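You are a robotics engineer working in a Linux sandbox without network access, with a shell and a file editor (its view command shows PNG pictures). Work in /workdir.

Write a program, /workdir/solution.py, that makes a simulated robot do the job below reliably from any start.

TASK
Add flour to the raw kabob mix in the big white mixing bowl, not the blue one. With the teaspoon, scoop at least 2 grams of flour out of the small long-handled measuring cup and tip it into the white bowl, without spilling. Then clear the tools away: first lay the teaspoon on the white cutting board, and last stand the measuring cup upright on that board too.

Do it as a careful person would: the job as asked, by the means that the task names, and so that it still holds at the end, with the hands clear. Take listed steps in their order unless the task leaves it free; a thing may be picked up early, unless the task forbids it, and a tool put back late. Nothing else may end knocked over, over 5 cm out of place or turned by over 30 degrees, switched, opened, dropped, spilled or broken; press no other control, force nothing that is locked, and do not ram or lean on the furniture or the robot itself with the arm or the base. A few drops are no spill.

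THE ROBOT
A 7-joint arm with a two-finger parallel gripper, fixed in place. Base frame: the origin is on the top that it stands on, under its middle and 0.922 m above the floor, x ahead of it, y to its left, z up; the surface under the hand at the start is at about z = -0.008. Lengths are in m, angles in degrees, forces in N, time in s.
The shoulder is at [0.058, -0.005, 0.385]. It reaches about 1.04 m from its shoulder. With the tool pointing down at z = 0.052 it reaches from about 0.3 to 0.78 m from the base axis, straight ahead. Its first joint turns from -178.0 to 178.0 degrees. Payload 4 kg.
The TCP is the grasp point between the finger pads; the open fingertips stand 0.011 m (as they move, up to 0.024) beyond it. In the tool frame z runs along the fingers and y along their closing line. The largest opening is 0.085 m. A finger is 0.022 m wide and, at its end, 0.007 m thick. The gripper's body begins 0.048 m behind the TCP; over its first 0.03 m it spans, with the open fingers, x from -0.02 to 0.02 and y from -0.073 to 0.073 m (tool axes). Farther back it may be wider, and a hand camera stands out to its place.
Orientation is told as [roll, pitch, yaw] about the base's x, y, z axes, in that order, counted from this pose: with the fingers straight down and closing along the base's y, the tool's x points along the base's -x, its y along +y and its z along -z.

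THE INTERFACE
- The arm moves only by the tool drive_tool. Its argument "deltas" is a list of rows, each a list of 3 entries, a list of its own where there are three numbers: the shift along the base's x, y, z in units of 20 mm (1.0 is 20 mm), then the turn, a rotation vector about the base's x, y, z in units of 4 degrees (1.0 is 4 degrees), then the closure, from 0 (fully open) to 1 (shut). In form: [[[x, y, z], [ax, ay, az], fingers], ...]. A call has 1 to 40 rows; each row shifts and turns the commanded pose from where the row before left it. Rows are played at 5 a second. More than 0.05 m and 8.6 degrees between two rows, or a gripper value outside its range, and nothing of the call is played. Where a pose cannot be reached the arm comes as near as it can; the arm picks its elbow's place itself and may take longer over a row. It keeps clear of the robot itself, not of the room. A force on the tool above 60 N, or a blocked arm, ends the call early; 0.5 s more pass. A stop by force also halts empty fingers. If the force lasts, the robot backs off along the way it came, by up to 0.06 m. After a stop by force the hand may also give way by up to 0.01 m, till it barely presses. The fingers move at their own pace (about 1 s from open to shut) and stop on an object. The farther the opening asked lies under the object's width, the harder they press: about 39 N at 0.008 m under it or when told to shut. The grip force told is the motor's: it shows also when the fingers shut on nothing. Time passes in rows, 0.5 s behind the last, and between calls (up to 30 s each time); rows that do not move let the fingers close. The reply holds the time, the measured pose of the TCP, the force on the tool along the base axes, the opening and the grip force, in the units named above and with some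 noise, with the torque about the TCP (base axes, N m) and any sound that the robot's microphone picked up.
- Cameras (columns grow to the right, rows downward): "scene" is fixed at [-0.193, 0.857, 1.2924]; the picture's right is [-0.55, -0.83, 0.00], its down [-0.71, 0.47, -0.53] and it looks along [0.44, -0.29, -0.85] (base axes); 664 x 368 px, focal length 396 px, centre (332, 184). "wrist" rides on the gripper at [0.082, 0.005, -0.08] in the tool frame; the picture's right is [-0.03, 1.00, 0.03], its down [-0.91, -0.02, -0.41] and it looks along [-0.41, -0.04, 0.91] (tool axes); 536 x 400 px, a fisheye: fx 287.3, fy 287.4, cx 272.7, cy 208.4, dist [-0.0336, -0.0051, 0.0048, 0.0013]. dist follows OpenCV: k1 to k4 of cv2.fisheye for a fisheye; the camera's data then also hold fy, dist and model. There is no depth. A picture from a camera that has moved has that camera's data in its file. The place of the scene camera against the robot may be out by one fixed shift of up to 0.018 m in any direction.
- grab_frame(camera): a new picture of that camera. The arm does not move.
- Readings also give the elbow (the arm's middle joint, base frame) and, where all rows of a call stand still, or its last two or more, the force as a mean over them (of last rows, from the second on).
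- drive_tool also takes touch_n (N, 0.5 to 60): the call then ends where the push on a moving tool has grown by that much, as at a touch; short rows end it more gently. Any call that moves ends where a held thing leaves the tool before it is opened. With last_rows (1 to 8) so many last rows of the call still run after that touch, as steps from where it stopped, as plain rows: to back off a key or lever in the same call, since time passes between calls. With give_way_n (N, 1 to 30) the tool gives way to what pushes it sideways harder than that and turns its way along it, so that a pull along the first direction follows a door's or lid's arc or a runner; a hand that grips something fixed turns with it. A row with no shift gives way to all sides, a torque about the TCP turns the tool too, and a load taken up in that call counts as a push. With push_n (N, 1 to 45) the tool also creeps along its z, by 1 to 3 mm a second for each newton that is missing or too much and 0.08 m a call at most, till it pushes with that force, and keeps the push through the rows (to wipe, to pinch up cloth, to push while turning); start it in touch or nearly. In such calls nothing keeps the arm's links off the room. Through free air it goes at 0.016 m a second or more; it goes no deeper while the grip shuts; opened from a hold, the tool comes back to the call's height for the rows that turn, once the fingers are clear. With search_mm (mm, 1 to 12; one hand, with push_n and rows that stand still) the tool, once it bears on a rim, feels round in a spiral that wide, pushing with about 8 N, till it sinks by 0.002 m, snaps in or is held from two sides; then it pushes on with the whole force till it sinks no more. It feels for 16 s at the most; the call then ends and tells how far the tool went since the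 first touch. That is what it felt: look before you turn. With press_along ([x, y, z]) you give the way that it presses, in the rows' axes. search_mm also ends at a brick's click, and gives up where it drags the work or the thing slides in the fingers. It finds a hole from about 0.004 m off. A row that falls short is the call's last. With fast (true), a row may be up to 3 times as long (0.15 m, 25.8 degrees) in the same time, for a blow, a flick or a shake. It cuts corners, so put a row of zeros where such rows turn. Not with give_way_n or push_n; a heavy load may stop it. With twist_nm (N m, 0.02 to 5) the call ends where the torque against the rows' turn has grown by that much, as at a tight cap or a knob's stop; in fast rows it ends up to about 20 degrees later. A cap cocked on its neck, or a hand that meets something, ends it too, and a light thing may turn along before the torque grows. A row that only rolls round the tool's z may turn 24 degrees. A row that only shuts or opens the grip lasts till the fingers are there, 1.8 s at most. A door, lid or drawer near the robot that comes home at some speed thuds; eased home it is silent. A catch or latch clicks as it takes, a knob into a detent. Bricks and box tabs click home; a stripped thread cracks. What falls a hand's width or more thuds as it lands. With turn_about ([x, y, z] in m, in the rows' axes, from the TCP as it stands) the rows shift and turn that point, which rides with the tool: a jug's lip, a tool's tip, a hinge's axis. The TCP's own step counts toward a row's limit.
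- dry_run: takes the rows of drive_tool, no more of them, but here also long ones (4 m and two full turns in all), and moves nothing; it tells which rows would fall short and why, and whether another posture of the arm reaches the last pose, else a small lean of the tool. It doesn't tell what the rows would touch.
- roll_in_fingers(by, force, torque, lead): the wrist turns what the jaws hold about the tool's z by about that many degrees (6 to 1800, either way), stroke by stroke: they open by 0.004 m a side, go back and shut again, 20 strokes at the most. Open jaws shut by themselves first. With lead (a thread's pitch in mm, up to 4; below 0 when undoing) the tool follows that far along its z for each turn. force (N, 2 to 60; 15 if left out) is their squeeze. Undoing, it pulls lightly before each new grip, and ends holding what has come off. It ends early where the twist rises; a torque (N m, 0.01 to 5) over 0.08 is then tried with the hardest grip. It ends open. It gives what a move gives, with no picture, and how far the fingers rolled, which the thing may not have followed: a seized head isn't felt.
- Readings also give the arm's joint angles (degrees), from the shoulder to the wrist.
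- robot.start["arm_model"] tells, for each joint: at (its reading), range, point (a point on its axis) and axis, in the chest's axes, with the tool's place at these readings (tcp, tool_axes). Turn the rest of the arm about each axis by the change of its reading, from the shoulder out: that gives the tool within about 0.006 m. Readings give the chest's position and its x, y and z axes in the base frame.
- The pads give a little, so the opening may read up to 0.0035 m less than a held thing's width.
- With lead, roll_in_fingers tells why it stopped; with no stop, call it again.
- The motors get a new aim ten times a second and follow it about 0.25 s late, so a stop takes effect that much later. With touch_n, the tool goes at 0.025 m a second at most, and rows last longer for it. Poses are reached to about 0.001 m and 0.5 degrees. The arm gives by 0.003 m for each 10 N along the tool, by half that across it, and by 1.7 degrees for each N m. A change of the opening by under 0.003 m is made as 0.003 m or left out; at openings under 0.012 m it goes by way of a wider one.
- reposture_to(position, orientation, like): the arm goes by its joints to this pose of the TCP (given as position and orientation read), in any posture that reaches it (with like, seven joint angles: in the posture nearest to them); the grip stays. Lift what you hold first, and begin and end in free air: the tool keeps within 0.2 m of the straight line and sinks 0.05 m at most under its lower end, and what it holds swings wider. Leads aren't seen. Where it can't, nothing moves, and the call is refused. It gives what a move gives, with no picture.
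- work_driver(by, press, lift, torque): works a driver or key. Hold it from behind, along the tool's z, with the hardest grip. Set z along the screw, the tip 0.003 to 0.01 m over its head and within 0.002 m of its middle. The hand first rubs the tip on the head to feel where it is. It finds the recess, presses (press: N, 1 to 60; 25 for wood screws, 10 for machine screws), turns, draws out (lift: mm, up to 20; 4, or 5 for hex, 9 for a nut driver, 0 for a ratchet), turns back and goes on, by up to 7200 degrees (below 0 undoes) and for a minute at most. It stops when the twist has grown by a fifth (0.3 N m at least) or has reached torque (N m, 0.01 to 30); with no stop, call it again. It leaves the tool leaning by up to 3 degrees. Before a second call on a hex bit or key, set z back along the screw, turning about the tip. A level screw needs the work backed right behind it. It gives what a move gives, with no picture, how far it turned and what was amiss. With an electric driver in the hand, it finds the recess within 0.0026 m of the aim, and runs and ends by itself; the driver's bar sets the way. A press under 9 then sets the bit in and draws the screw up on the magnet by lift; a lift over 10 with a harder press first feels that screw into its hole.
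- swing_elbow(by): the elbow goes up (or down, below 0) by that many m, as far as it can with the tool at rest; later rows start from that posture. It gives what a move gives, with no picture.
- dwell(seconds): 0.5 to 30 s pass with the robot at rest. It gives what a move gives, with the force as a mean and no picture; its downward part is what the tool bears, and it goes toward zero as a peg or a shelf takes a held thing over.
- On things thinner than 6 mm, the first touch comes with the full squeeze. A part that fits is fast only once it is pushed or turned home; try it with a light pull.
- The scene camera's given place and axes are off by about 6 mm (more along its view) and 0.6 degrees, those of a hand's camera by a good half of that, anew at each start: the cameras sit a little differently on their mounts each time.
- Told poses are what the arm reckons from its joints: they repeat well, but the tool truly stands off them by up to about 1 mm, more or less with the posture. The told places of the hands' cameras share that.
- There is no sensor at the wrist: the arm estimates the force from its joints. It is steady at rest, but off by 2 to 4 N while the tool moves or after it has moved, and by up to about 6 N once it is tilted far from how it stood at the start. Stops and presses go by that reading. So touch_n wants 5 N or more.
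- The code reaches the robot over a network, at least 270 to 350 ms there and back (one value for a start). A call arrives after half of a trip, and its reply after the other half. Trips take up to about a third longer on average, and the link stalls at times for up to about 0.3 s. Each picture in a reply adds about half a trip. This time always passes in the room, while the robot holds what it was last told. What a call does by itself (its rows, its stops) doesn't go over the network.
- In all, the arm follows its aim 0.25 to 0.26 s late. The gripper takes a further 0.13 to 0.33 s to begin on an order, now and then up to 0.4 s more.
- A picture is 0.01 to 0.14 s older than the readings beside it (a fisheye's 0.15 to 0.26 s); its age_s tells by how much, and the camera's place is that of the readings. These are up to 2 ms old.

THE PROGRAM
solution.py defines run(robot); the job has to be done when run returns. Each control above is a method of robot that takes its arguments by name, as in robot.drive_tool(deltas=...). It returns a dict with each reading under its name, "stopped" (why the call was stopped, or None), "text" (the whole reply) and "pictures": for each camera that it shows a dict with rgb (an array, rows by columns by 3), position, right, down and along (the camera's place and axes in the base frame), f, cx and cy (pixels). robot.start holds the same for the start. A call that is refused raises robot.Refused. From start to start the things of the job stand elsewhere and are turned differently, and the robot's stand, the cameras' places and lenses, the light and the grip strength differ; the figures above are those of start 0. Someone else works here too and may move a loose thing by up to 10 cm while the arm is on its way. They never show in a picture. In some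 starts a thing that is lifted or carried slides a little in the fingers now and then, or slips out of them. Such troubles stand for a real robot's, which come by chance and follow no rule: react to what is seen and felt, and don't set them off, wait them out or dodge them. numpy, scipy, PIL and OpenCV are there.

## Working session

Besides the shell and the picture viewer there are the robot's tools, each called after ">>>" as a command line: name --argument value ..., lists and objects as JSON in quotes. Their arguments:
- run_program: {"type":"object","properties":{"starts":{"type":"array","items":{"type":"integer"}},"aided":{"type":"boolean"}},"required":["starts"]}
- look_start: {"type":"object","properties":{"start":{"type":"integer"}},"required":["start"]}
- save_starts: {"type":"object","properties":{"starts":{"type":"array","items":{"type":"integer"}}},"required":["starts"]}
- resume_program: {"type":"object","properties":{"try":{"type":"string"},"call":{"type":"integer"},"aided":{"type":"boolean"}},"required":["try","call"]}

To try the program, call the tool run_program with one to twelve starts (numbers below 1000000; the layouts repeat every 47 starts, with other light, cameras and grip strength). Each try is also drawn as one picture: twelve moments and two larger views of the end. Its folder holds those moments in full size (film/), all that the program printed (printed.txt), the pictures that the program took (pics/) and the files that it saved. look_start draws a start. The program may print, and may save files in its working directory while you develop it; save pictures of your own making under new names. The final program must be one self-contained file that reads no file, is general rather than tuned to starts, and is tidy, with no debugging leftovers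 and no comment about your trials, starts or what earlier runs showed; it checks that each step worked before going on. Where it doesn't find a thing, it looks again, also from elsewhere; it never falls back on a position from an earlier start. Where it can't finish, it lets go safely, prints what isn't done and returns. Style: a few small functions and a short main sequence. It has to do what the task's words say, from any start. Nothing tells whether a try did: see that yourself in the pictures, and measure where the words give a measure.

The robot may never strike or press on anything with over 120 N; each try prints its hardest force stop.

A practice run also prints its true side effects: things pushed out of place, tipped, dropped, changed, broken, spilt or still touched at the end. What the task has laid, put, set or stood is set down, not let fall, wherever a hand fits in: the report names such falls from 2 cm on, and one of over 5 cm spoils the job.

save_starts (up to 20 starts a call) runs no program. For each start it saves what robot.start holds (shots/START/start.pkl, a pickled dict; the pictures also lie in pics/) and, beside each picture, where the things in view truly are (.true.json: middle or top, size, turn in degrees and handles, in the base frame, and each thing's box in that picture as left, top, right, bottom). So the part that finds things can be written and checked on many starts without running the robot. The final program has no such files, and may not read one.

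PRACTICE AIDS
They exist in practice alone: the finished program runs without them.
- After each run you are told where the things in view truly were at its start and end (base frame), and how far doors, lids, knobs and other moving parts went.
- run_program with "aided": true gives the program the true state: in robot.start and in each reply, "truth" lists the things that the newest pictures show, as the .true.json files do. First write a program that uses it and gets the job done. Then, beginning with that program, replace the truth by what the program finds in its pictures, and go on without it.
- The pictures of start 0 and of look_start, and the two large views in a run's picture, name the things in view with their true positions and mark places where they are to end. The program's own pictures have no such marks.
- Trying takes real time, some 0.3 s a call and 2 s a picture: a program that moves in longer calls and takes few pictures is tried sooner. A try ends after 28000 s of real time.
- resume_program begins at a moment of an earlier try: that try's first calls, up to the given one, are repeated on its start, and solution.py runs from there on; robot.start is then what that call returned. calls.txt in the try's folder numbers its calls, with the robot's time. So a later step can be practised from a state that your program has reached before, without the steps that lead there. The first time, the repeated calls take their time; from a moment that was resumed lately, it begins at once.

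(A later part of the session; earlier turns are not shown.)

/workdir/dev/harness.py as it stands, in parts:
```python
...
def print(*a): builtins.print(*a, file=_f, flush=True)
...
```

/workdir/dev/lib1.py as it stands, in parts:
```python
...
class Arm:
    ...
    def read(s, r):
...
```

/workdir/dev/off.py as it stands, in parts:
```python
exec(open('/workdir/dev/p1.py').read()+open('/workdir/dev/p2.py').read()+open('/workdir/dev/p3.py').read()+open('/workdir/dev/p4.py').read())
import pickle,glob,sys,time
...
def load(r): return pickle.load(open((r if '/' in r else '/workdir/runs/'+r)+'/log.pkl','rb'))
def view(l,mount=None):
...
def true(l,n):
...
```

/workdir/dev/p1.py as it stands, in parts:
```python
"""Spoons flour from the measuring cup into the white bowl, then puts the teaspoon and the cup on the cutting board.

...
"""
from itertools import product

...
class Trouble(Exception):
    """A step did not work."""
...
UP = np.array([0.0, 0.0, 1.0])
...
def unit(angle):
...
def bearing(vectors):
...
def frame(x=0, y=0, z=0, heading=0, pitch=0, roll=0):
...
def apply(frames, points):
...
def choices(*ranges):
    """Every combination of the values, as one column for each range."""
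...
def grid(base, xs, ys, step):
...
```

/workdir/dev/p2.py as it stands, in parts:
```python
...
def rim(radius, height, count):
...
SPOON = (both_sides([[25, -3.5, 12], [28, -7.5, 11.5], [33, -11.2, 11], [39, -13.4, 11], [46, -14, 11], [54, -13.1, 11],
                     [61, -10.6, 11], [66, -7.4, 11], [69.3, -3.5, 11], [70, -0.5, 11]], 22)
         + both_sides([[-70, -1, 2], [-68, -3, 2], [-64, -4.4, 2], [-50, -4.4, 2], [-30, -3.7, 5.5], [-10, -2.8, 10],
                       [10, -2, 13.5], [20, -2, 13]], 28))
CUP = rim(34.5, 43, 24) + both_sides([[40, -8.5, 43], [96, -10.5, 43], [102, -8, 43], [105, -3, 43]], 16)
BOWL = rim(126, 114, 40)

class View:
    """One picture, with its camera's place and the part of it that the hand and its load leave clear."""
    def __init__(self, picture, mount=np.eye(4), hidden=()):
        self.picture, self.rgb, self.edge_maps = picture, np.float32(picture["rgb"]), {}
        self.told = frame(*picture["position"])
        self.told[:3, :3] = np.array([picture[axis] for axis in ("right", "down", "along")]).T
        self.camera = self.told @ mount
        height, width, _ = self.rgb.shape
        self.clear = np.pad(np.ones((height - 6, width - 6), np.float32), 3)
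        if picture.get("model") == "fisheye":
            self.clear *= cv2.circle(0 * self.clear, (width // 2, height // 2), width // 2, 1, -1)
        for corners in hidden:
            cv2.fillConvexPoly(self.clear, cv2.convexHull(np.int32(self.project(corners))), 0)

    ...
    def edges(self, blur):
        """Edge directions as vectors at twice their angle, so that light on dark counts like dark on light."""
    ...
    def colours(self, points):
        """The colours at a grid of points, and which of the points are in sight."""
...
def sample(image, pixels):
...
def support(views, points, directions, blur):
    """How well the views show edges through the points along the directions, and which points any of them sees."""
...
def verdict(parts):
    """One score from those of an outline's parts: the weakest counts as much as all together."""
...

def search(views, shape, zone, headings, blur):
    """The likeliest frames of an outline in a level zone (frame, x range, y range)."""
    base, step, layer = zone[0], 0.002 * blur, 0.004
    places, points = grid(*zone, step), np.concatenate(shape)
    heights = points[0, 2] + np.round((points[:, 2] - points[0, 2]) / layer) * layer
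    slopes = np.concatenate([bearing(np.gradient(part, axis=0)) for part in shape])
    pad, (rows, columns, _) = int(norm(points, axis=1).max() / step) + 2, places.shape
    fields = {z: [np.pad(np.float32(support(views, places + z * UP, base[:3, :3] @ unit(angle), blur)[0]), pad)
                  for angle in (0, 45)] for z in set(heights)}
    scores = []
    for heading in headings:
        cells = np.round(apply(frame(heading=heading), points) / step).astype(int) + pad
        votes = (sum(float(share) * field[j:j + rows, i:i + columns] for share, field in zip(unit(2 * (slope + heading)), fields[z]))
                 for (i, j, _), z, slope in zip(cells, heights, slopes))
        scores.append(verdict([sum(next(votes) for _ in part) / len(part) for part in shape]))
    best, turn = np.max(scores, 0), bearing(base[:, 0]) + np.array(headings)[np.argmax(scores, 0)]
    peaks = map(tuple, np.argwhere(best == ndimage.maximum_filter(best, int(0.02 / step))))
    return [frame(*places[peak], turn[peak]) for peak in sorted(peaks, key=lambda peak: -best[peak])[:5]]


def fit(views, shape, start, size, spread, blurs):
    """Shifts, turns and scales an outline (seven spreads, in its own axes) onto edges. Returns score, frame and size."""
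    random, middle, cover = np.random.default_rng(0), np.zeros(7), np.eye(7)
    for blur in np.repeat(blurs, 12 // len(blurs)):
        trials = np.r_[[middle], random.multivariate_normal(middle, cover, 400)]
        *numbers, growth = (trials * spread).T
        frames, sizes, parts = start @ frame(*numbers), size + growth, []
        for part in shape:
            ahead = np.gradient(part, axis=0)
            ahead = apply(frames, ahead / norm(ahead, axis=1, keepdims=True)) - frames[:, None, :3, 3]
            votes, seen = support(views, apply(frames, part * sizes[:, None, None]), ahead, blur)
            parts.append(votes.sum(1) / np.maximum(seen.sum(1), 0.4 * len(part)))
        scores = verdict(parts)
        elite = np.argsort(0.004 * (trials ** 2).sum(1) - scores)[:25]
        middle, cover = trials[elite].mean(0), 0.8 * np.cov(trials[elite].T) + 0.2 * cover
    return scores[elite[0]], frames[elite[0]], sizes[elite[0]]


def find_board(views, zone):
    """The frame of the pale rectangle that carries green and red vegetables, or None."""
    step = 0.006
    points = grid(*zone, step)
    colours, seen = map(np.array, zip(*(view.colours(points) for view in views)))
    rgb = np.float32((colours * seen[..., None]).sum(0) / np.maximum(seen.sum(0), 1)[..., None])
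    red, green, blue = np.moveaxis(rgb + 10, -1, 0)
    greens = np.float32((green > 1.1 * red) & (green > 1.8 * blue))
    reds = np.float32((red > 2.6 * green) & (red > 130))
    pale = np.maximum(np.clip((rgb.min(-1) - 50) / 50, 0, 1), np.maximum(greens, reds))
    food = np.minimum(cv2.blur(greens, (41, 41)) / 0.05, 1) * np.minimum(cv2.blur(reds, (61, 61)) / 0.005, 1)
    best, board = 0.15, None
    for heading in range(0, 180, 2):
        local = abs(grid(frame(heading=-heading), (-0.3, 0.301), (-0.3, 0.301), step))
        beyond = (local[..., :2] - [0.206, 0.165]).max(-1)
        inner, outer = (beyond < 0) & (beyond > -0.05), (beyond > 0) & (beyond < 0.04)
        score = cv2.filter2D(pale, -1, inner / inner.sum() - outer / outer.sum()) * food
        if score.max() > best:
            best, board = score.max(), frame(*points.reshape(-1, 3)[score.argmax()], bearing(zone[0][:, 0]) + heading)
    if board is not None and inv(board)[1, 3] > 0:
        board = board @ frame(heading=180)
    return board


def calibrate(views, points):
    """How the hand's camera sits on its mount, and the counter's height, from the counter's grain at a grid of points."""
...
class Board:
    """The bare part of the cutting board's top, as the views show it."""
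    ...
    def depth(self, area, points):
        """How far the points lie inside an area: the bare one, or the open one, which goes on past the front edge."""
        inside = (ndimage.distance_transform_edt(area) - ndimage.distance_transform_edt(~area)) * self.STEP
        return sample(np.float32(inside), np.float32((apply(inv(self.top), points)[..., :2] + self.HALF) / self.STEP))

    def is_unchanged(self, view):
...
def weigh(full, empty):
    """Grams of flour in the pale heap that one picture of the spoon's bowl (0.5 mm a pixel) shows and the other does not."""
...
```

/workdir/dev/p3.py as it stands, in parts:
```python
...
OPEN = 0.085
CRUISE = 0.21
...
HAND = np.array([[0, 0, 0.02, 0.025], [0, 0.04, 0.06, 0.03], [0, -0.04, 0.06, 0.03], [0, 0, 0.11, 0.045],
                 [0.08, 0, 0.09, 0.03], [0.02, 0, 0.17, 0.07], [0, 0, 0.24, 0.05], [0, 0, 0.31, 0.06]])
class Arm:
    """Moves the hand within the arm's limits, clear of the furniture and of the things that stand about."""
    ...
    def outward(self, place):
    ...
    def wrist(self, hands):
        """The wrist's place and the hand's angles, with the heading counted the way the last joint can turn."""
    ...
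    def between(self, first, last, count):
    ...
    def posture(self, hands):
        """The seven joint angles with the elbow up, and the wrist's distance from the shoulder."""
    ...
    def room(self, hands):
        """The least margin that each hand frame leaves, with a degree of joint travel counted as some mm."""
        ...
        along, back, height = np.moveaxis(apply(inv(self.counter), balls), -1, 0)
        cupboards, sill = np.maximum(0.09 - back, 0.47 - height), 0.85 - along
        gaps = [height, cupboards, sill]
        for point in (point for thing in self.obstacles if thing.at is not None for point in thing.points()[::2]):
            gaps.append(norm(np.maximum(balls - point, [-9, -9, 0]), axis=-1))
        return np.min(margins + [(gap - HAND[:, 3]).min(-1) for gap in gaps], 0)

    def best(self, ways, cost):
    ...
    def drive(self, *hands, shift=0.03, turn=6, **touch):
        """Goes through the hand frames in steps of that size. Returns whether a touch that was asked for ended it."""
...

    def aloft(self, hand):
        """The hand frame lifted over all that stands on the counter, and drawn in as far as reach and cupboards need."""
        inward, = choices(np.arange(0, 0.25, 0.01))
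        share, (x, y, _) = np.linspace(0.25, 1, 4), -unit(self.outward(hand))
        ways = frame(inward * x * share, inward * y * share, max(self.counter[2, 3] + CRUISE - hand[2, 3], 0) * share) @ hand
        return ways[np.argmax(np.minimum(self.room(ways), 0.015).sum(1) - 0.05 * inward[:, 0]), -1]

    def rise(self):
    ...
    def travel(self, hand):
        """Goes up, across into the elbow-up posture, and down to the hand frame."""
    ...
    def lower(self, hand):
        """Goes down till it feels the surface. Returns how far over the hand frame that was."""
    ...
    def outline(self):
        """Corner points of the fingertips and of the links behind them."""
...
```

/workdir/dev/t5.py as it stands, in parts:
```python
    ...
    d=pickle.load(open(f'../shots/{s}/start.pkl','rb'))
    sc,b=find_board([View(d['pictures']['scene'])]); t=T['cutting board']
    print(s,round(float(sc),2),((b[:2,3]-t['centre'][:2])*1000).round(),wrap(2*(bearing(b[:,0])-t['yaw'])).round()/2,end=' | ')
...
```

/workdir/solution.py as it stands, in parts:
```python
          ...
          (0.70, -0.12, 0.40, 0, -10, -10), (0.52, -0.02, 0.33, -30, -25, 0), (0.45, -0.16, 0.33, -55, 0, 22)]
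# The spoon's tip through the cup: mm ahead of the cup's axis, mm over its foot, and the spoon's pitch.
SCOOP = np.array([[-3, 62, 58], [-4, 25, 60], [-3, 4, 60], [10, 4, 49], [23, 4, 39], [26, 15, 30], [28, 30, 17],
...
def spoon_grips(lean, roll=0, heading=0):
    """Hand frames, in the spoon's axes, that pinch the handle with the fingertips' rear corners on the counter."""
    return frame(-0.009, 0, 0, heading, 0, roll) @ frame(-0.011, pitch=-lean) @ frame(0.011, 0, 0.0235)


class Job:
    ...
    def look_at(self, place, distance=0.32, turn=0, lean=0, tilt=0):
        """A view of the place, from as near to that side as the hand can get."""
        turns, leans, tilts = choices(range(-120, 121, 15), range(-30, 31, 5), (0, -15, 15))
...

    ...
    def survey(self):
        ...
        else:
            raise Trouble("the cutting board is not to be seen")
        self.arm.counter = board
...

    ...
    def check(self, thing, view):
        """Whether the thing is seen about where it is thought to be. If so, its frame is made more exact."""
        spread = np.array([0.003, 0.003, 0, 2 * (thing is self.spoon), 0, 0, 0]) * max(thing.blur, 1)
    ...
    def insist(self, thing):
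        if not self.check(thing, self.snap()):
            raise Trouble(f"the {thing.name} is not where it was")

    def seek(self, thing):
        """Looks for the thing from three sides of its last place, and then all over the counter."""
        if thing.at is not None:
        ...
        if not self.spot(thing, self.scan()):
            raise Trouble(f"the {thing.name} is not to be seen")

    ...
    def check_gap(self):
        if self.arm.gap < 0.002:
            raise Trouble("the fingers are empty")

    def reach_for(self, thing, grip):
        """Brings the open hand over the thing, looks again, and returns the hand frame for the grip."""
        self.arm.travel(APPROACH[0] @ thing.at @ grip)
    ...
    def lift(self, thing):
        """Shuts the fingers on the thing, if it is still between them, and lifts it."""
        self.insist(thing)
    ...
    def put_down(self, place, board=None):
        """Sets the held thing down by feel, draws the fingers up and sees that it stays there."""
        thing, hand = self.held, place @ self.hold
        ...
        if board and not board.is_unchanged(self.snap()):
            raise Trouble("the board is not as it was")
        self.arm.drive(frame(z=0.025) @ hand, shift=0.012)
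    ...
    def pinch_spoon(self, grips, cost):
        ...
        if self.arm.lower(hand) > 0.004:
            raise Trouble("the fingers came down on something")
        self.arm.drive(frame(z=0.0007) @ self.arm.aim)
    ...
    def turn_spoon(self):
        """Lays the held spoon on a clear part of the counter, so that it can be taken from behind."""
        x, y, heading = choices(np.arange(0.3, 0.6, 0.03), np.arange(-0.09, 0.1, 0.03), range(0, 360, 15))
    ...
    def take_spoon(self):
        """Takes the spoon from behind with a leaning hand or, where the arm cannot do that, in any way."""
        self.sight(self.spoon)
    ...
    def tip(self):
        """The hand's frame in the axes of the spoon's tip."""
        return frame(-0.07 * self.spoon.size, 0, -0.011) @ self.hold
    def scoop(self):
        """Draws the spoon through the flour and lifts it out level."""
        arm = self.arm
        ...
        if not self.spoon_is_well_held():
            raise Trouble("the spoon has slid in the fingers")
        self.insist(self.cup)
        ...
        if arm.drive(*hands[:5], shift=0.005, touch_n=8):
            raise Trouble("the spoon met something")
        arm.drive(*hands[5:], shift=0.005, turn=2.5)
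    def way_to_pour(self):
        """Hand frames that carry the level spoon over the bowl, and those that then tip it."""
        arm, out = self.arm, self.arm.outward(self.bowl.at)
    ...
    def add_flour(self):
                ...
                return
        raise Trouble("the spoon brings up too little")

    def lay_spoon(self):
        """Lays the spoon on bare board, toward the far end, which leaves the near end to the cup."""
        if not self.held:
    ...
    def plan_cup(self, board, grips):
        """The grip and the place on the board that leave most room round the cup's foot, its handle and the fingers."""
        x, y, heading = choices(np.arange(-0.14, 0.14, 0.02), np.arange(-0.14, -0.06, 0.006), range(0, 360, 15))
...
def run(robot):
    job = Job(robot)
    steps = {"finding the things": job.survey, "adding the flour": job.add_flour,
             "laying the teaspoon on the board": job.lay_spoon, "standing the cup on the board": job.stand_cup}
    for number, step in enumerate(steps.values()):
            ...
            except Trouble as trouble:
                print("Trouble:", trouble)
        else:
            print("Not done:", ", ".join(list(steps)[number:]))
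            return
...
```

```bash
cd /workdir/dev && python3 - <<'E'
s=open('p2.py').read()
a=s.index('def fit('); b=s.index('def find_board')
s=s[:a]+'''def fit(views, shape, start, size, spread, blur):
    """Shifts, turns and scales an outline (seven spreads, in its own axes) onto edges. Returns score, frame and size."""
    random, free = np.random.default_rng(0), np.sign(spread)
    trials = random.normal(size=(1500, 7))
    for step in 0.4 * 0.75 ** np.arange(10):
        *numbers, growth = (trials * spread).T
        frames, sizes, parts = start @ frame(*numbers), size + growth, []
        for part in shape:
            ahead = np.gradient(part, axis=0)
            ahead = apply(frames, ahead / norm(ahead, axis=1, keepdims=True)) - frames[:, None, :3, 3]
            votes, seen = support(views, apply(frames, part * sizes[:, None, None]), ahead, blur)
            parts.append(votes.sum(1) / np.maximum(seen.sum(1), 0.4 * len(part)))
        scores = verdict(parts)
        elite = np.argsort(0.004 * trials ** 2 @ free - scores)[:20]
        first, second, third = trials[random.choice(elite, (3, 300))]
        trials = np.r_[trials[elite], first + 0.4 * (second - third) + step * random.normal(size=first.shape)]
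    return scores[elite[0]], frames[elite[0]], sizes[elite[0]]


'''+s[b:]
open('p2.py','w').write(s)
E
cat > t9.py <<'E'
from off import *
rng=np.random.default_rng(1); R=[]
ring=np.concatenate(SPOON[:2]); 
quads=[ring[4:15],ring[15:29],ring[29:40]]
for r in sorted(glob.glob('../runs/01[03]*')):
    L=load(r)
    for i,l in enumerate(L):
        if 'check_hold' in l['stack'] and l['gap']>.004:
            at,s=l['est']['teaspoon']; v=view(l); c=l['truth']['teaspoon']['centre']
            for k in range(1):
                st=at@frame(rng.uniform(0,.012)); q=[]
                for sh,b in ((SPOON,1.),(SPOON[:2],1.),(quads,1.),(SPOON[:2],.75),([ring],1.)):
                    sc,a,_=fit([v],sh,st,s,[0.007, 0.001, 0.0007, 1, 2, 2, 0],b)
                    q.append([sc,*(apply(inv(a),[c])[0]*1000-[0,0,7]),l['truth']['teaspoon']['tilt'] - np.degrees(np.arccos(a[2, 2]))])
                R.append(q)
            print(r[8:],i,np.array(q)[:,0].round(2),np.array(q)[:,1].round(1),np.array(q)[:,4].round(1), round(s-true(L[5],'spoon')[1],3))
R=np.array(R); print(R.mean(0)); print(R.std(0)); print(abs(R).max(0)); print(R[:,:,0].min(0))
E
time python3 t9.py
```

```text
010_start3 9 [0.23 0.34 0.23 0.35 0.34] [-0.   0.5  0.3  0.6  0.6] [-0.9 -2.  -1.7 -1.2 -1.6] 0.0
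010_start3 11 [0.31 0.45 0.37 0.47 0.47] [0.9 0.6 1.3 0.6 0.5] [0.4 0.1 1.7 0.2 0.2] 0.0
010_start3 14 [0.32 0.45 0.37 0.45 0.48] [0.1 0.4 0.7 0.3 0.5] [-0.7 -1.7 -1.8 -1.5 -1.9] 0.0
010_start3 16 [0.3  0.43 0.36 0.44 0.46] [0.5 0.7 1.3 0.3 0.6] [ 0.2 -0.1  1.3 -0.4 -0.1] 0.0
010_start3 19 [0.27 0.42 0.41 0.44 0.47] [-1.2  0.6  0.5  0.6  0.6] [-0.  -2.2 -1.9 -1.8 -2.3] 0.0
010_start3 21 [0.22 0.3  0.42 0.33 0.36] [-0.4  0.1 -3.7  0.1  0.1] [ 0.4  0.9 -7.3  0.8  0.9] 0.0
010_start3 24 [0.29 0.56 0.46 0.55 0.57] [1.  1.  1.  1.1 1. ] [ 0.2 -0.5 -0.4 -0.5 -0.1] 0.0
010_start3 26 [0.25 0.34 0.28 0.35 0.39] [0.4 0.7 1.2 0.8 0.6] [-0.1  0.5  1.4  0.4  0.1] 0.0
010_start3 29 [0.34 0.53 0.42 0.54 0.55] [0.2 0.3 0.4 0.2 0.3] [0.7 0.4 0.9 0.3 1.3] 0.0
010_start3 31 [0.25 0.32 0.29 0.34 0.37] [0.5 0.9 1.5 1.  0.6] [0.4 1.4 2.3 1.5 0.7] 0.0
010_start3 34 [0.34 0.55 0.47 0.56 0.56] [0.4 0.1 0.3 0.1 0.2] [-0.7 -0.7 -1.1 -1.  -0.6] 0.0
010_start3 37 [0.37 0.6  0.6  0.6  0.6 ] [0.2 0.1 0.8 0.1 0.3] [1.3 0.9 2.2 1.3 1.2] 0.0
010_start3 40 [0.35 0.58 0.58 0.57 0.58] [0.4 0.5 1.  0.3 0.5] [0.8 1.4 2.5 1.3 1.3] 0.0
010_start7 9 [0.1 0.  0.  0.  0. ] [-12.   -9.1  -9.1  -9.1  -9.1] [-0.4 -0.1 -0.1 -0.1 -0.1] 0.0
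010_start7 17 [0.29 0.39 0.35 0.39 0.4 ] [-0.8 -1.3 -1.  -1.3 -1.1] [-2.1 -1.7 -2.2 -1.7 -1.9] -0.022
010_start7 19 [0.26 0.37 0.27 0.39 0.4 ] [ 0.2 -0.2  0.6 -0.3 -0.4] [3.2 2.3 3.9 2.4 2.3] -0.022
010_start7 22 [0.22 0.23 0.18 0.24 0.25] [-5.5 -1.6 -6.  -1.7 -2.1] [1.1 5.3 0.9 5.4 5.8] -0.022
010_start7 24 [0.25 0.31 0.26 0.38 0.36] [-1.1 -6.2 -8.8 -0.4 -0.5] [ 2.  -5.6 -8.   3.8  3.6] -0.022
010_start7 27 [0.23 0.36 0.36 0.35 0.43] [-0.6 -0.6 -0.7 -0.9 -0.8] [-1.4 -2.8 -3.6 -2.8 -2.8] -0.022
010_start7 29 [0.27 0.37 0.29 0.38 0.41] [-1.6 -1.3 -2.7 -1.3 -1.3] [ 2.3  3.3 -6.3  3.2  3.6] -0.022
010_start7 32 [0.26 0.34 0.37 0.3  0.37] [-1.8 -6.3 -3.8 -1.7 -1.7] [5.  8.6 7.3 4.6 4.9] -0.022
010_start7 34 [0.25 0.39 0.31 0.38 0.41] [-4.  -0.5 -3.4 -0.5 -0.5] [-2.2  3.5 -2.1  3.1  3.6] -0.022
010_start7 37 [0.24 0.33 0.37 0.28 0.37] [-2.5 -5.4 -4.9 -2.2 -1. ] [4.  7.8 8.  5.5 3. ] -0.022
010_start7 40 [0.3  0.63 0.63 0.61 0.64] [-1.8 -0.5 -0.3 -0.4 -0.6] [-0.7  1.8  2.1  2.1  1.3] -0.022
013_start13 21 [0.3  0.31 0.3  0.29 0.31] [1.2 2.  4.3 2.  0.4] [2.8 4.3 4.6 4.  1.6] -0.001
013_start18 16 [0.16 0.19 0.2  0.19 0.26] [1.5 0.4 2.2 1.6 2.4] [-0.8 -2.5 -1.  -0.5 -0.9] 0.018
013_start18 21 [0.12 0.23 0.26 0.25 0.32] [-4.2 -0.   0.3 -0.3  0. ] [-2.  -3.2 -2.5 -3.6 -2.8] 0.018
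013_start2 10 [0.3  0.34 0.24 0.34 0.34] [-1.7 -1.6 -0.8 -1.4 -1.5] [1.6 2.1 3.2 2.2 1.8] -0.018
013_start33 10 [0.25 0.3  0.31 0.31 0.35] [2.1 3.2 3.2 3.3 3.1] [0.8 3.4 3.4 4.  3.4] -0.004
[[ 0.264 -1.029  0.396  0.596  0.513]
 [ 0.377 -0.772  0.651  0.48   0.86 ]
 [ 0.343 -0.846  0.319  0.494  0.197]
 [ 0.381 -0.283  0.511  0.439  1.068]
 [ 0.407 -0.282  0.366  0.448  0.88 ]]
[[0.061 2.694 0.95  1.223 1.742]
 [0.133 2.63  0.753 1.14  3.137]
 [0.127 3.184 0.954 1.158 3.711]
 [0.131 2.028 0.695 1.121 2.403]
 [0.125 1.986 0.63  1.156 2.247]]
[[ 0.369 12.028  3.368  3.123  5.015]
 [ 0.634  9.097  2.3    3.137  8.602]
 [ 0.627  9.097  2.529  3.081  7.974]
 [ 0.611  9.097  1.805  3.362  5.54 ]
 [ 0.636  9.097  1.531  3.077  5.822]]
[0.104 0.    0.    0.    0.   ]
real	0m8.267s
user	0m8.278s
sys	0m0.181s
```

```bash
cd /workdir/dev && mkdir -p old && cp p2.py p3.py p4.py old/ && python3 - <<'E'
s=open('p2.py').read()
a=s.index('def search('); b=s.index('def fit(')
s=s[:a]+'''def search(views, shape, zone, headings, blur):
    """The likeliest frames of an outline in a level zone (frame, x range, y range)."""
    (base, *ranges), points, step, layer = zone, np.concatenate(shape), 0.002 * blur, 0.004
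    heights = points[0, 2] + np.round((points[:, 2] - points[0, 2]) / layer) * layer
    slopes = np.concatenate([bearing(np.gradient(part, axis=0)) for part in shape])
    pad = int(norm(points[:, :2], axis=1).max() / step) + 2
    wide = grid(base, *np.add(ranges, [-pad * step, pad * step]), step)
    fields = {z: [np.float32(support(views, wide + z * UP, base[:3, :3] @ unit(angle), blur)[0]) for angle in (0, 45)]
              for z in set(heights)}
    places, scores = wide[pad:-pad, pad:-pad], []
    rows, columns, _ = places.shape
    for heading in headings:
        cells = np.round(apply(frame(heading=heading), points) / step).astype(int) + pad
        votes = (sum(float(share) * field[j:j + rows, i:i + columns] for share, field in zip(unit(2 * (slope + heading)), fields[z]))
                 for (i, j, _), z, slope in zip(cells, heights, slopes))
        scores.append(verdict([sum(next(votes) for _ in part) / len(part) for part in shape]))
    best, turn = np.max(scores, 0), bearing(base[:, 0]) + np.array(headings)[np.argmax(scores, 0)]
    peaks = map(tuple, np.argwhere(best == ndimage.maximum_filter(best, int(0.02 / step))))
    return [frame(*places[peak], turn[peak]) for peak in sorted(peaks, key=lambda peak: -best[peak])[:4]]


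'''+s[b:]
s=s.replace('''        return sample(np.float32(inside), np.float32((apply(inv(self.top), points)[..., :2] + self.HALF) / self.STEP))
''','''        cells = (apply(inv(self.top), points)[..., :2] + self.HALF) / self.STEP
        return ndimage.map_coordinates(inside.T, np.moveaxis(cells, -1, 0), order=1, mode="nearest")
''')
s=s.replace('''def find_board(''','''def is_blue(views, points):
    red, _, blue = sum(rgb[seen].sum(0) for rgb, seen in (view.colours(points[None]) for view in views))
    return blue > 1.25 * red


def find_board(''')
s=s.replace('BOWL = rim(126, 114, 40)','BOWL = rim(124, 114, 40)')
open('p2.py','w').write(s)

s=open('p3.py').read()
s=s.replace('''        cupboards, sill = np.maximum(0.09 - back, 0.47 - height), 0.85 - along
        gaps = [height, cupboards, sill]
        for point in (point for thing in self.obstacles if thing.at is not None for point in thing.points()[::2]):
            gaps.append(norm(np.maximum(balls - point, [-9, -9, 0]), axis=-1))
        return np.min(margins + [(gap - HAND[:, 3]).min(-1) for gap in gaps], 0)
''','''        cupboards, sill = 0.09 - back + 0.4 * (0.47 - height), 0.85 - along
        return np.min(margins + [(gap - HAND[:, 3]).min(-1) for gap in (height, cupboards, sill, self.clearance(balls))], 0)

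    def clearance(self, points):
        """How far the points are from the things that stand about."""
        nearest = np.ones(points.shape[:-1])
        for top in (top for thing in self.obstacles if thing.at is not None for top in thing.points()[::2]):
            nearest = np.minimum(nearest, norm(np.maximum(points - top, [-np.inf, -np.inf, 0]), axis=-1))
        return nearest
''')
open('p3.py','w').write(s)
E
cat > p4.py <<'E'
# ---------------------------------------------------------------- the job

LEAST_GRAMS, AMPLE_GRAMS = 2.0, 3.5
BOARD_TOP = frame(z=0.011)
APPROACH = frame(z=np.array([0.06, 0]))
# Where the counter is looked at (board axes), from how far, and with what turn, lean and tilt of the camera.
SURVEY = [(0.08, -0.02, 0.42, 70, -10, 0), (0.36, -0.04, 0.33, 45, 0, 22), (0.42, -0.22, 0.33, 25, 15, -22),
          (0.50, -0.02, 0.33, -10, -25, 0), (0.45, -0.16, 0.33, -45, 0, 22), (0.75, -0.10, 0.42, -60, -10, -10)]
# The spoon's tip through the cup: mm ahead of the cup's axis, mm over its foot, and the spoon's pitch.
SCOOP = np.array([[-3, 62, 58], [-4, 25, 60], [-3, 4, 60], [10, 4, 49], [23, 4, 39], [26, 15, 30], [28, 30, 17],
                  [28, 48, 2], [20, 66, -5]])


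class Thing:
    """A thing's outline, the headings and the blur at which to look for it, and how it was last seen to lie."""

    def __init__(self, name, shape, headings, blur):
        self.name, self.shape, self.headings, self.blur = name, shape, headings, blur
        self.at, self.size, self.roll, self.lost = None, 1.0, 0.0, True

    def points(self):
        return apply(self.at, np.concatenate(self.shape) * self.size)


def spoon_grips(lean, roll=0, heading=0):
    """Hand frames, in the spoon's axes, that pinch the handle with the fingertips' rear corners on the counter."""
    return frame(-0.009, 0, 0, heading, 0, roll) @ frame(-0.011, pitch=-lean) @ frame(0.011, 0, 0.0235)


class Job:
    def __init__(self, robot):
        self.robot, self.arm = robot, Arm(robot)
        self.spoon = Thing("teaspoon", SPOON, range(0, 360, 3), 0.75)
        self.cup = Thing("measuring cup", CUP, range(0, 360, 3), 1.0)
        self.bowl = Thing("white bowl", BOWL, [0], 2.5)
        self.arm.obstacles = [self.cup, self.bowl]
        self.eye, = apply(inv(self.arm.hand), [robot.start["pictures"]["wrist"]["position"]])
        self.mount, self.board = np.eye(4), None
        self.held = self.hold = self.taken_from = None
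        self.grams, self.spoon_is_full = 0.0, False

    # Looking

    def snap(self, load_hidden=True):
        hidden = self.arm.outline()
        if self.held:
            self.held.at = self.arm.hand @ inv(self.hold)
            if load_hidden:
                hidden.append(np.concatenate([self.held.points() + 0.006 * unit(angle) for angle in range(0, 360, 90)]))
        return View(self.robot.grab_frame(camera="wrist")["pictures"]["wrist"], self.mount, hidden)

    def look_at(self, place, distance, turn, lean=0, tilt=0):
        """A view of the place, from as near to that side as the hand can get."""
        turns, leans, tilts = choices(range(-120, 121, 15), range(-30, 31, 5), range(-30, 31, 10))
        hands = (frame(*place[:3, 3], self.arm.outward(place), lean + leans, tilt + tilts)
                 @ frame(0, 0, distance, turn + turns, -12) @ frame(*-self.eye))
        self.arm.travel(hands[self.arm.best(hands, abs(turns) * 0.0002 + np.hypot(leans, tilts) * 0.001), 0])
        return self.snap()

    def scan(self):
        return [self.look_at(self.arm.counter @ frame(x, y), *how) for x, y, *how in SURVEY]

    def survey(self):
        """Finds the board, learns the counter's height and the camera's mount, and looks for the things beside the board."""
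        for swing in (0, 20, -40):
            if swing:
                self.arm.drive(frame(heading=swing) @ self.arm.aim)
            scene = View(self.robot.grab_frame(camera="scene")["pictures"]["scene"])
            board = find_board([scene, self.snap()] if swing else [scene], (frame(), (-1.2, 1.2), (-1.2, 1.2)))
            if board is not None:
                break
        else:
            raise Trouble("the cutting board is not to be seen")
        self.arm.counter = board
        views = self.scan()
        self.mount, height = calibrate(views, grid(board, (0.24, 0.7), (-0.4, 0.15), 0.001))
        for view in views:
            view.camera = view.told @ self.mount
        closer = find_board(views[:1], (board @ frame(z=height) @ BOARD_TOP, (-0.4, 0.4), (-0.4, 0.4)))
        self.arm.counter = board @ frame(z=height) if closer is None else closer @ inv(BOARD_TOP)
        for thing in (self.bowl, self.cup, self.spoon):
            self.spot(thing, views)

    def spot(self, thing, views):
        """Searches the views for the thing on the counter and, if it has left its place, on the board too."""
        zones = [(self.arm.counter, (0.22, 0.9 if thing is self.bowl else 0.75), (-0.42, 0.16))]
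        if thing.at is not None:
            zones.append((self.arm.counter @ BOARD_TOP, (-0.2, 0.22), (-0.16, 0.12)))
        spread = np.array([0.002, 0.002, 0, 2 * (thing is not self.bowl), 0, 0, 0.012]) * max(thing.blur, 1)
        found = [fit(views, thing.shape, at, 1.0, spread, thing.blur)
                 for zone in zones for at in search(views, thing.shape, zone, thing.headings, thing.blur)]
        score, at, size = max(found, key=lambda result: result[0])
        seen = score > 0.2 and not (thing is self.bowl and is_blue(views, apply(at, np.concatenate(BOWL))))
        if seen:
            thing.at, thing.size, thing.lost = at, size, False
        return seen

    def seek(self, thing):
        """Looks for the thing from three sides of its last place, and then all over the counter."""
        if thing.at is not None:
            last = frame(*thing.at[:2, 3], self.arm.counter[2, 3], self.arm.outward(thing.at))
            if self.spot(thing, [self.look_at(last @ frame(y=0.08 * side), 0.36, 30 * side, 0, 15 * side) for side in (1, 0, -1)]):
                return
        if not self.spot(thing, self.scan()):
            raise Trouble(f"the {thing.name} is not to be seen")

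    def check(self, thing, view):
        """Whether the thing is seen about where it is thought to be. If so, its frame is made more exact."""
        spread = [0.003, 0.003, 0, 2, 0, 10, 0.015] if thing is self.spoon else [0.004 * thing.blur] * 2 + [0] * 5
        shape = thing.shape[:2] if thing is self.cup else thing.shape
        score, at, size = fit([view], shape, thing.at, thing.size, spread, max(thing.blur, 1))
        seen = score > (0.11 if thing is self.spoon else 0.22)
        if seen:
            thing.at, thing.size, thing.roll = frame(*at[:3, 3], bearing(at[:, 0])), size, np.degrees(at[2, 1])
        return seen

    def insist(self, thing):
        thing.lost = not self.check(thing, self.snap())
        if thing.lost:
            raise Trouble(f"the {thing.name} is not where it was")

    def check_hold(self):
        """Sees how the spoon sits in the fingers now. Returns whether it can be seen to sit there face up."""
        self.check_gap()
        view, spread = self.snap(load_hidden=False), [0.007, 0.001, 0.0007, 1, 1.2, 2, 0]
        score, at, _ = fit([view], [np.concatenate(SPOON[:2])], self.spoon.at, self.spoon.size, spread, 1)
        if score > 0.17:
            self.spoon.at, self.hold = at, inv(at) @ self.arm.hand
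        return view

    def see_board(self):
        top = self.arm.counter @ BOARD_TOP
        self.board = Board(top, [self.look_at(top @ frame(x, -0.07), 0.34, -15) for x in (-0.08, 0.1)])

    # Taking and putting down

    def check_gap(self):
        if self.arm.gap < 0.002:
            raise Trouble("the fingers are empty")

    def reach_for(self, thing, grip):
        """Brings the open hand over the thing, looks again, and returns the hand frame for the grip."""
        self.arm.travel(APPROACH[0] @ thing.at @ grip)
        self.insist(thing)
        return thing.at @ grip

    def lift(self, thing):
        """Shuts the fingers on the thing, if it is still between them, and lifts it."""
        self.insist(thing)
        self.arm.grip(0)
        self.check_gap()
        hold = inv(thing.at) @ self.arm.hand
        self.held, self.hold, self.taken_from = thing, hold @ frame(y=inv(hold)[1, 3]), thing.at
        self.arm.obstacles = [other for other in (self.cup, self.bowl) if other is not thing]
        self.arm.drive(APPROACH[0] @ self.arm.aim, shift=0.008)
        self.check_gap()

    def carry(self, hand):
        """Takes the load to the hand frame the straight, low way if that is free, and else up and across."""
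        arm = self.arm
        way = arm.between(arm.aim, hand, 10)
        way[:, :3, 3] = np.linspace(arm.aim[:3, 3], hand[:3, 3], 11)[1:]
        load = apply(way @ inv(self.hold), np.concatenate(self.held.shape) * [1, 1, 0])
        if arm.room(way).min() > 0 and arm.clearance(load).min() > 0.01 and arm.posture(way)[0][5].min() > 5:
            arm.drive(*way, shift=0.02)
        else:
            arm.travel(hand)
        self.check_gap()

    def let_go(self):
        self.arm.grip(self.arm.gap + 0.014)
        self.held, self.spoon_is_full, self.arm.obstacles = None, False, [self.cup, self.bowl]
        self.arm.drive(self.arm.aloft(self.arm.aim, 0.1), shift=0.012)
        self.arm.grip(OPEN)

    def put_down(self, place, on_board=False):
        """Sets the held thing down by feel, draws the fingers up and sees that it stays there."""
        thing, hand = self.held, place @ self.hold
        self.carry(APPROACH[0] @ hand)
        if on_board and not self.board.is_unchanged(self.snap()):
            self.board = None
            raise Trouble("the board is not as it was")
        self.arm.drive(frame(z=0.025) @ hand, shift=0.012)
        self.arm.lower(hand)
        thing.at = place
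        self.let_go()
        if not self.check(thing, self.snap()):
            self.seek(thing)
        if norm(thing.at[:3, 3] - place[:3, 3]) > 0.025:
            raise Trouble(f"the {thing.name} did not stay where it was put")

    def level_spoon(self, grip):
        """Presses lightly on the flat end of the handle, so that a spoon that lies rolled comes to lie level."""
        press = self.spoon.at @ frame(-0.04, 0, 0.004) @ grip
        if abs(self.spoon.roll) > 6 and self.arm.room(press) > 0:
            self.arm.grip(0.003)
            self.arm.drive(frame(z=0.014) @ press, shift=0.012)
            self.arm.lower(press)
            self.arm.drive(frame(z=0.02) @ press, APPROACH[0] @ self.spoon.at @ grip, shift=0.008)
            self.arm.grip(0.05)
            self.insist(self.spoon)

    def take_spoon(self):
        """Takes the spoon from behind with a leaning hand or, where the arm cannot do that, in any way."""
        lean, roll, heading = choices(range(4, 41, 4), (0, -4, 4, -10, 10), (0, 180))
        grips, awkward = spoon_grips(lean, roll, heading), (lean < 24) | (abs(roll) > 4) | (heading > 0)
        cost = 0.2 * awkward + 0.001 * abs(lean - np.where(awkward, 16, 32)) + 0.003 * abs(roll)
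        grip = grips[self.arm.best(APPROACH @ self.spoon.at @ grips, cost), 0]
        self.reach_for(self.spoon, grip)
        self.level_spoon(grip)
        self.arm.grip(0.024)
        self.arm.drive(frame(z=0.018) @ self.spoon.at @ grip, shift=0.012)
        if self.arm.lower(self.spoon.at @ grip) > 0.005:
            raise Trouble("the fingers came down on something")
        self.arm.drive(frame(z=0.0007) @ self.arm.aim)
        self.lift(self.spoon)

    def spoon_is_well_held(self):
        """Whether the fingers hold the handle from behind, at the right place and by its edges."""
        off = self.hold @ inv(spoon_grips(32))
        return abs(off[0, 3]) < 0.012 and abs(off[:3, :3] - np.eye(3)).max() < 0.25 and self.arm.gap > 0.004

    def turn_spoon(self):
        """Lays the held spoon on a clear part of the counter, so that it can be taken from behind."""
        x, y, heading = choices(np.arange(0.3, 0.62, 0.03), np.arange(-0.3, 0.1, 0.03), range(0, 360, 15))
        places = self.arm.counter @ frame(x, y, 0, heading)
        line = apply(places[:, 0], [[along, 0, 0] for along in np.linspace(-0.07, 0.07, 5)])
        along, back, _ = np.moveaxis(apply(inv(self.arm.counter), line), -1, 0)
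        board, edge, stand = along - 0.24, np.maximum(along - 0.32, back + 0.16), norm(line, axis=-1) - 0.25
        clear = np.min([self.arm.clearance(line) - 0.02, board, edge, stand], (0, 2))
        cost = 0.03 * norm(places[:, 0, :3, 3] - self.arm.aim[:3, 3], axis=1) - 2 * np.minimum(clear, 0.03)
        places, cost = places[clear > 0], cost[clear > 0]
        ways = np.concatenate([APPROACH @ places @ self.hold, APPROACH @ places @ spoon_grips(32)], 1)
        self.put_down(places[self.arm.best(ways, cost), 0])

    # Spooning

    def tip(self):
        """The hand's frame in the axes of the spoon's tip."""
        return frame(-0.07 * self.spoon.size, 0, -0.011) @ self.hold

    def scoop(self):
        """Draws the spoon through the flour and lifts it out level."""
        arm = self.arm
        turn, roll, swing = choices(range(-140, 141, 10), (0, 8, 16, 24), (0, 25))
        x, z, pitch = (np.interp(np.linspace(0, 8, 33), range(9), column) for column in SCOOP.T)
        steep, side = np.clip(pitch / 35, 0, 1), np.sign(turn)
        tips = (frame(heading=arm.outward(self.cup.at) - bearing(self.cup.at[:, 0]) + turn - side * swing * (1 - steep))
                @ frame(x * self.cup.size / 1000, 0, z / 1000, 0, pitch) @ frame(z=-0.003, roll=-side * roll * steep) @ frame(z=0.003))
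        tips = tips[arm.best(self.cup.at @ tips[:, ::4] @ self.tip(), roll * 0.0015 + swing * 0.0002)]
        arm.travel(self.cup.at @ tips[0] @ self.tip())
        self.check_hold()
        if not self.spoon_is_well_held():
            raise Trouble("the spoon has slid in the fingers")
        self.insist(self.cup)
        hands = self.cup.at @ tips @ self.tip()
        if arm.drive(*hands[:5], shift=0.005, touch_n=8):
            raise Trouble("the spoon met something")
        arm.drive(*hands[5:], shift=0.005, turn=2.5)
        self.spoon_is_full = True

    def way_to_pour(self):
        """Hand frames that carry the level spoon over the bowl, and those that then tip it."""
        arm, out = self.arm, self.arm.outward(self.bowl.at)
        turn, roll, swing, short = choices(range(-140, 141, 20), (0, 30, -30, 60, -60), (0, 40, -40, 80, -80), (0, 0.03))
        share = np.linspace(0, 1, 9)
        height = np.interp(share, [0, 0.25, 0.6, 1], [0.165, 0.15, 0.105, 0.095])
        pour = (frame(*self.bowl.at[:3, 3], out)
                @ frame(-short, 0, height, turn + swing * share, share * (83 - roll ** 2 / 225) - 5, roll * share) @ self.tip())
        raised = frame(z=pour[0, 0, 2, 3] - arm.aim[2, 3]) @ arm.aim
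        carry = arm.between(raised, pour[:, 0], 6)
        cost = abs(roll) * 0.0002 + abs(swing) * 0.0001 + short * 0.3 + abs(arm.wrist(pour[:, :1]) - arm.wrist(raised))[..., 3] * 0.0001
        pour = pour[arm.best(np.concatenate([carry, pour], 1), cost)]
        return [raised, pour[0]], pour

    def pour(self):
        """Carries the flour to the bowl, tips it in and counts what has left the spoon there."""
        carry, pour = self.way_to_pour()
        self.arm.drive(*carry, shift=0.014, turn=4)
        view, aimed_at = self.check_hold(), self.bowl.at
        if not self.check(self.bowl, view):
            self.arm.drive(self.arm.aloft(self.arm.aim, 0.3), shift=0.014)
            self.spot(self.bowl, [view, self.snap()])
            raise Trouble("the white bowl is not where it was")
        if norm(self.bowl.at[:3, 3] - aimed_at[:3, 3]) < 0.012:
            full = self.heap_colours(view)
            self.arm.drive(*pour[1:], shift=0.012, turn=5)
            self.arm.drive(*pour[-2::-1])
            self.check_gap()
            self.grams += weigh(full, self.heap_colours(self.snap()))
            self.spoon_is_full = False

    def heap_colours(self, view):
        return view.colours(grid(self.spoon.at @ frame(z=0.016), (0.015, 0.08), (-0.018, 0.018), 0.0005))[0]

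    # The steps

    def add_flour(self):
        for _ in range(16):
            if not self.held:
                self.take_spoon()
            elif self.spoon_is_full:
                self.pour()
            elif self.grams >= AMPLE_GRAMS:
                break
            elif self.spoon_is_well_held():
                self.scoop()
            else:
                self.turn_spoon()
        if self.grams < LEAST_GRAMS or self.spoon_is_full:
            raise Trouble("the spoon brings up too little")

    def lay_spoon(self):
        """Lays the spoon on bare board, toward the far end, which leaves the near end to the cup."""
        if not self.held:
            self.take_spoon()
        x, y, heading = choices(np.arange(-0.18, 0.14, 0.01), np.arange(-0.14, 0, 0.01), range(0, 360, 10))
        places = self.board.top @ frame(x, y, 0, heading)
        with_fingers = np.r_[np.concatenate(SPOON)[::4], [[-0.015, 0.02, 0], [-0.015, -0.02, 0]]]
        clear = self.board.depth(self.board.bare, apply(places[:, 0], with_fingers)).min(1)
        cost = 0.1 * x[:, 0] - 3 * np.minimum(clear, 0.022)
        places, cost = places[clear > 0], cost[clear > 0]
        self.put_down(places[self.arm.best(APPROACH @ places @ self.hold, cost), 0], on_board=True)
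        self.board = None

    def plan_cup(self, grips):
        """The grip and the place on the board that leave most room round the cup's foot, its handle and the fingers."""
        board = self.board
        x, y, heading = choices(np.arange(-0.14, 0.14, 0.02), np.arange(-0.14, -0.06, 0.006), range(0, 360, 15))
        places = board.top @ frame(x, y, 0, heading)
        clear = (board.depth(board.bare, apply(places[:, 0], [[0, 0, 0], [0.06, 0, 0], [0.095, 0, 0]])) - [0.03, 0.005, 0]).min(1)
        places, clear = places[clear > 0], clear[clear > 0]
        spot, grip = np.indices((len(places), len(grips))).reshape(2, -1)
        hands = places[spot] @ grips[grip]
        fingers = board.depth(board.open, apply(hands[:, 0], [[0, 0.042, -0.01], [0, -0.042, -0.01]])).min(1) - 0.006
        cost = 0.05 * norm(hands[:, 0, :2, 2], axis=1) - 3 * np.minimum(clear[spot], 0.018) - 2 * np.minimum(fingers, 0.012)
        best = self.arm.best(hands if self.held else np.concatenate([self.cup.at @ grips[grip], hands], 1), cost)
        return grips[grip[best], 0], places[spot[best], 0]

    def stand_cup(self):
        if not self.held:
            side, heading, lean = choices((0, 180), (0, -22, 22, -45, 45), range(-24, 25, 6))
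            hand = self.reach_for(self.cup, self.plan_cup(frame(0, 0, 0.035, side + heading, lean))[0])
            if self.arm.drive(frame(z=0.04) @ hand, hand, shift=0.005, touch_n=8):
                raise Trouble("the fingers came down on something")
            self.lift(self.cup)
        self.put_down(self.plan_cup(self.hold[None, None])[1], on_board=True)

    def get_ready(self):
        """Frees the hand unless it holds something, and looks for whatever is not known to be in its place."""
        if self.held:
            self.arm.grip(0)
            self.held.at, self.held.lost = self.arm.hand @ inv(self.hold), self.arm.gap < 0.002
        if self.held.lost if self.held else self.arm.closure:
            self.let_go()
        for thing in (self.spoon, self.cup, self.bowl):
            if thing.lost:
                self.seek(thing)
        if not self.board:
            self.see_board()

    def attempt(self, step):
        """Does a step, anew after each trouble. Returns whether it worked in the end."""
        for _ in range(6):
            try:
                if step != self.survey:
                    self.get_ready()
                step()
                return True
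            except Trouble as trouble:
                print("Trouble:", trouble)
        return False

    def withdraw(self):
        """Puts back what is still held and lifts the hand clear."""
        with suppress(Trouble):
            if self.held:
                self.put_down(self.taken_from)
            if self.arm.counter is not None:
                self.arm.rise()


def run(robot):
    job = Job(robot)
    steps = {"finding the things": job.survey, "adding the flour": job.add_flour,
             "laying the teaspoon on the board": job.lay_spoon, "standing the cup on the board": job.stand_cup}
    for number, step in enumerate(steps.values()):
        if not job.attempt(step):
            print("Not done:", ", ".join(list(steps)[number:]))
            break
    job.withdraw()
E
python3 - <<'E'
s=open('/workdir/dev/p1.py').read()
s=s.replace('from itertools import product','from contextlib import suppress\nfrom itertools import product'); open('/workdir/dev/p1.py','w').write(s)
s=open('/workdir/dev/p3.py').read()
s=s.replace('''    def aloft(self, hand):
        """The hand frame lifted over all that stands on the counter, and drawn in as far as reach and cupboards need."""''','''    def aloft(self, hand, height=CRUISE):
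        """The hand frame lifted to that height over the counter, and drawn in as far as reach and cupboards need."""''').replace('max(self.counter[2, 3] + CRUISE - hand[2, 3], 0)','max(self.counter[2, 3] + height - hand[2, 3], 0)')
open('/workdir/dev/p3.py','w').write(s)
E
```

```text
(no output)
```

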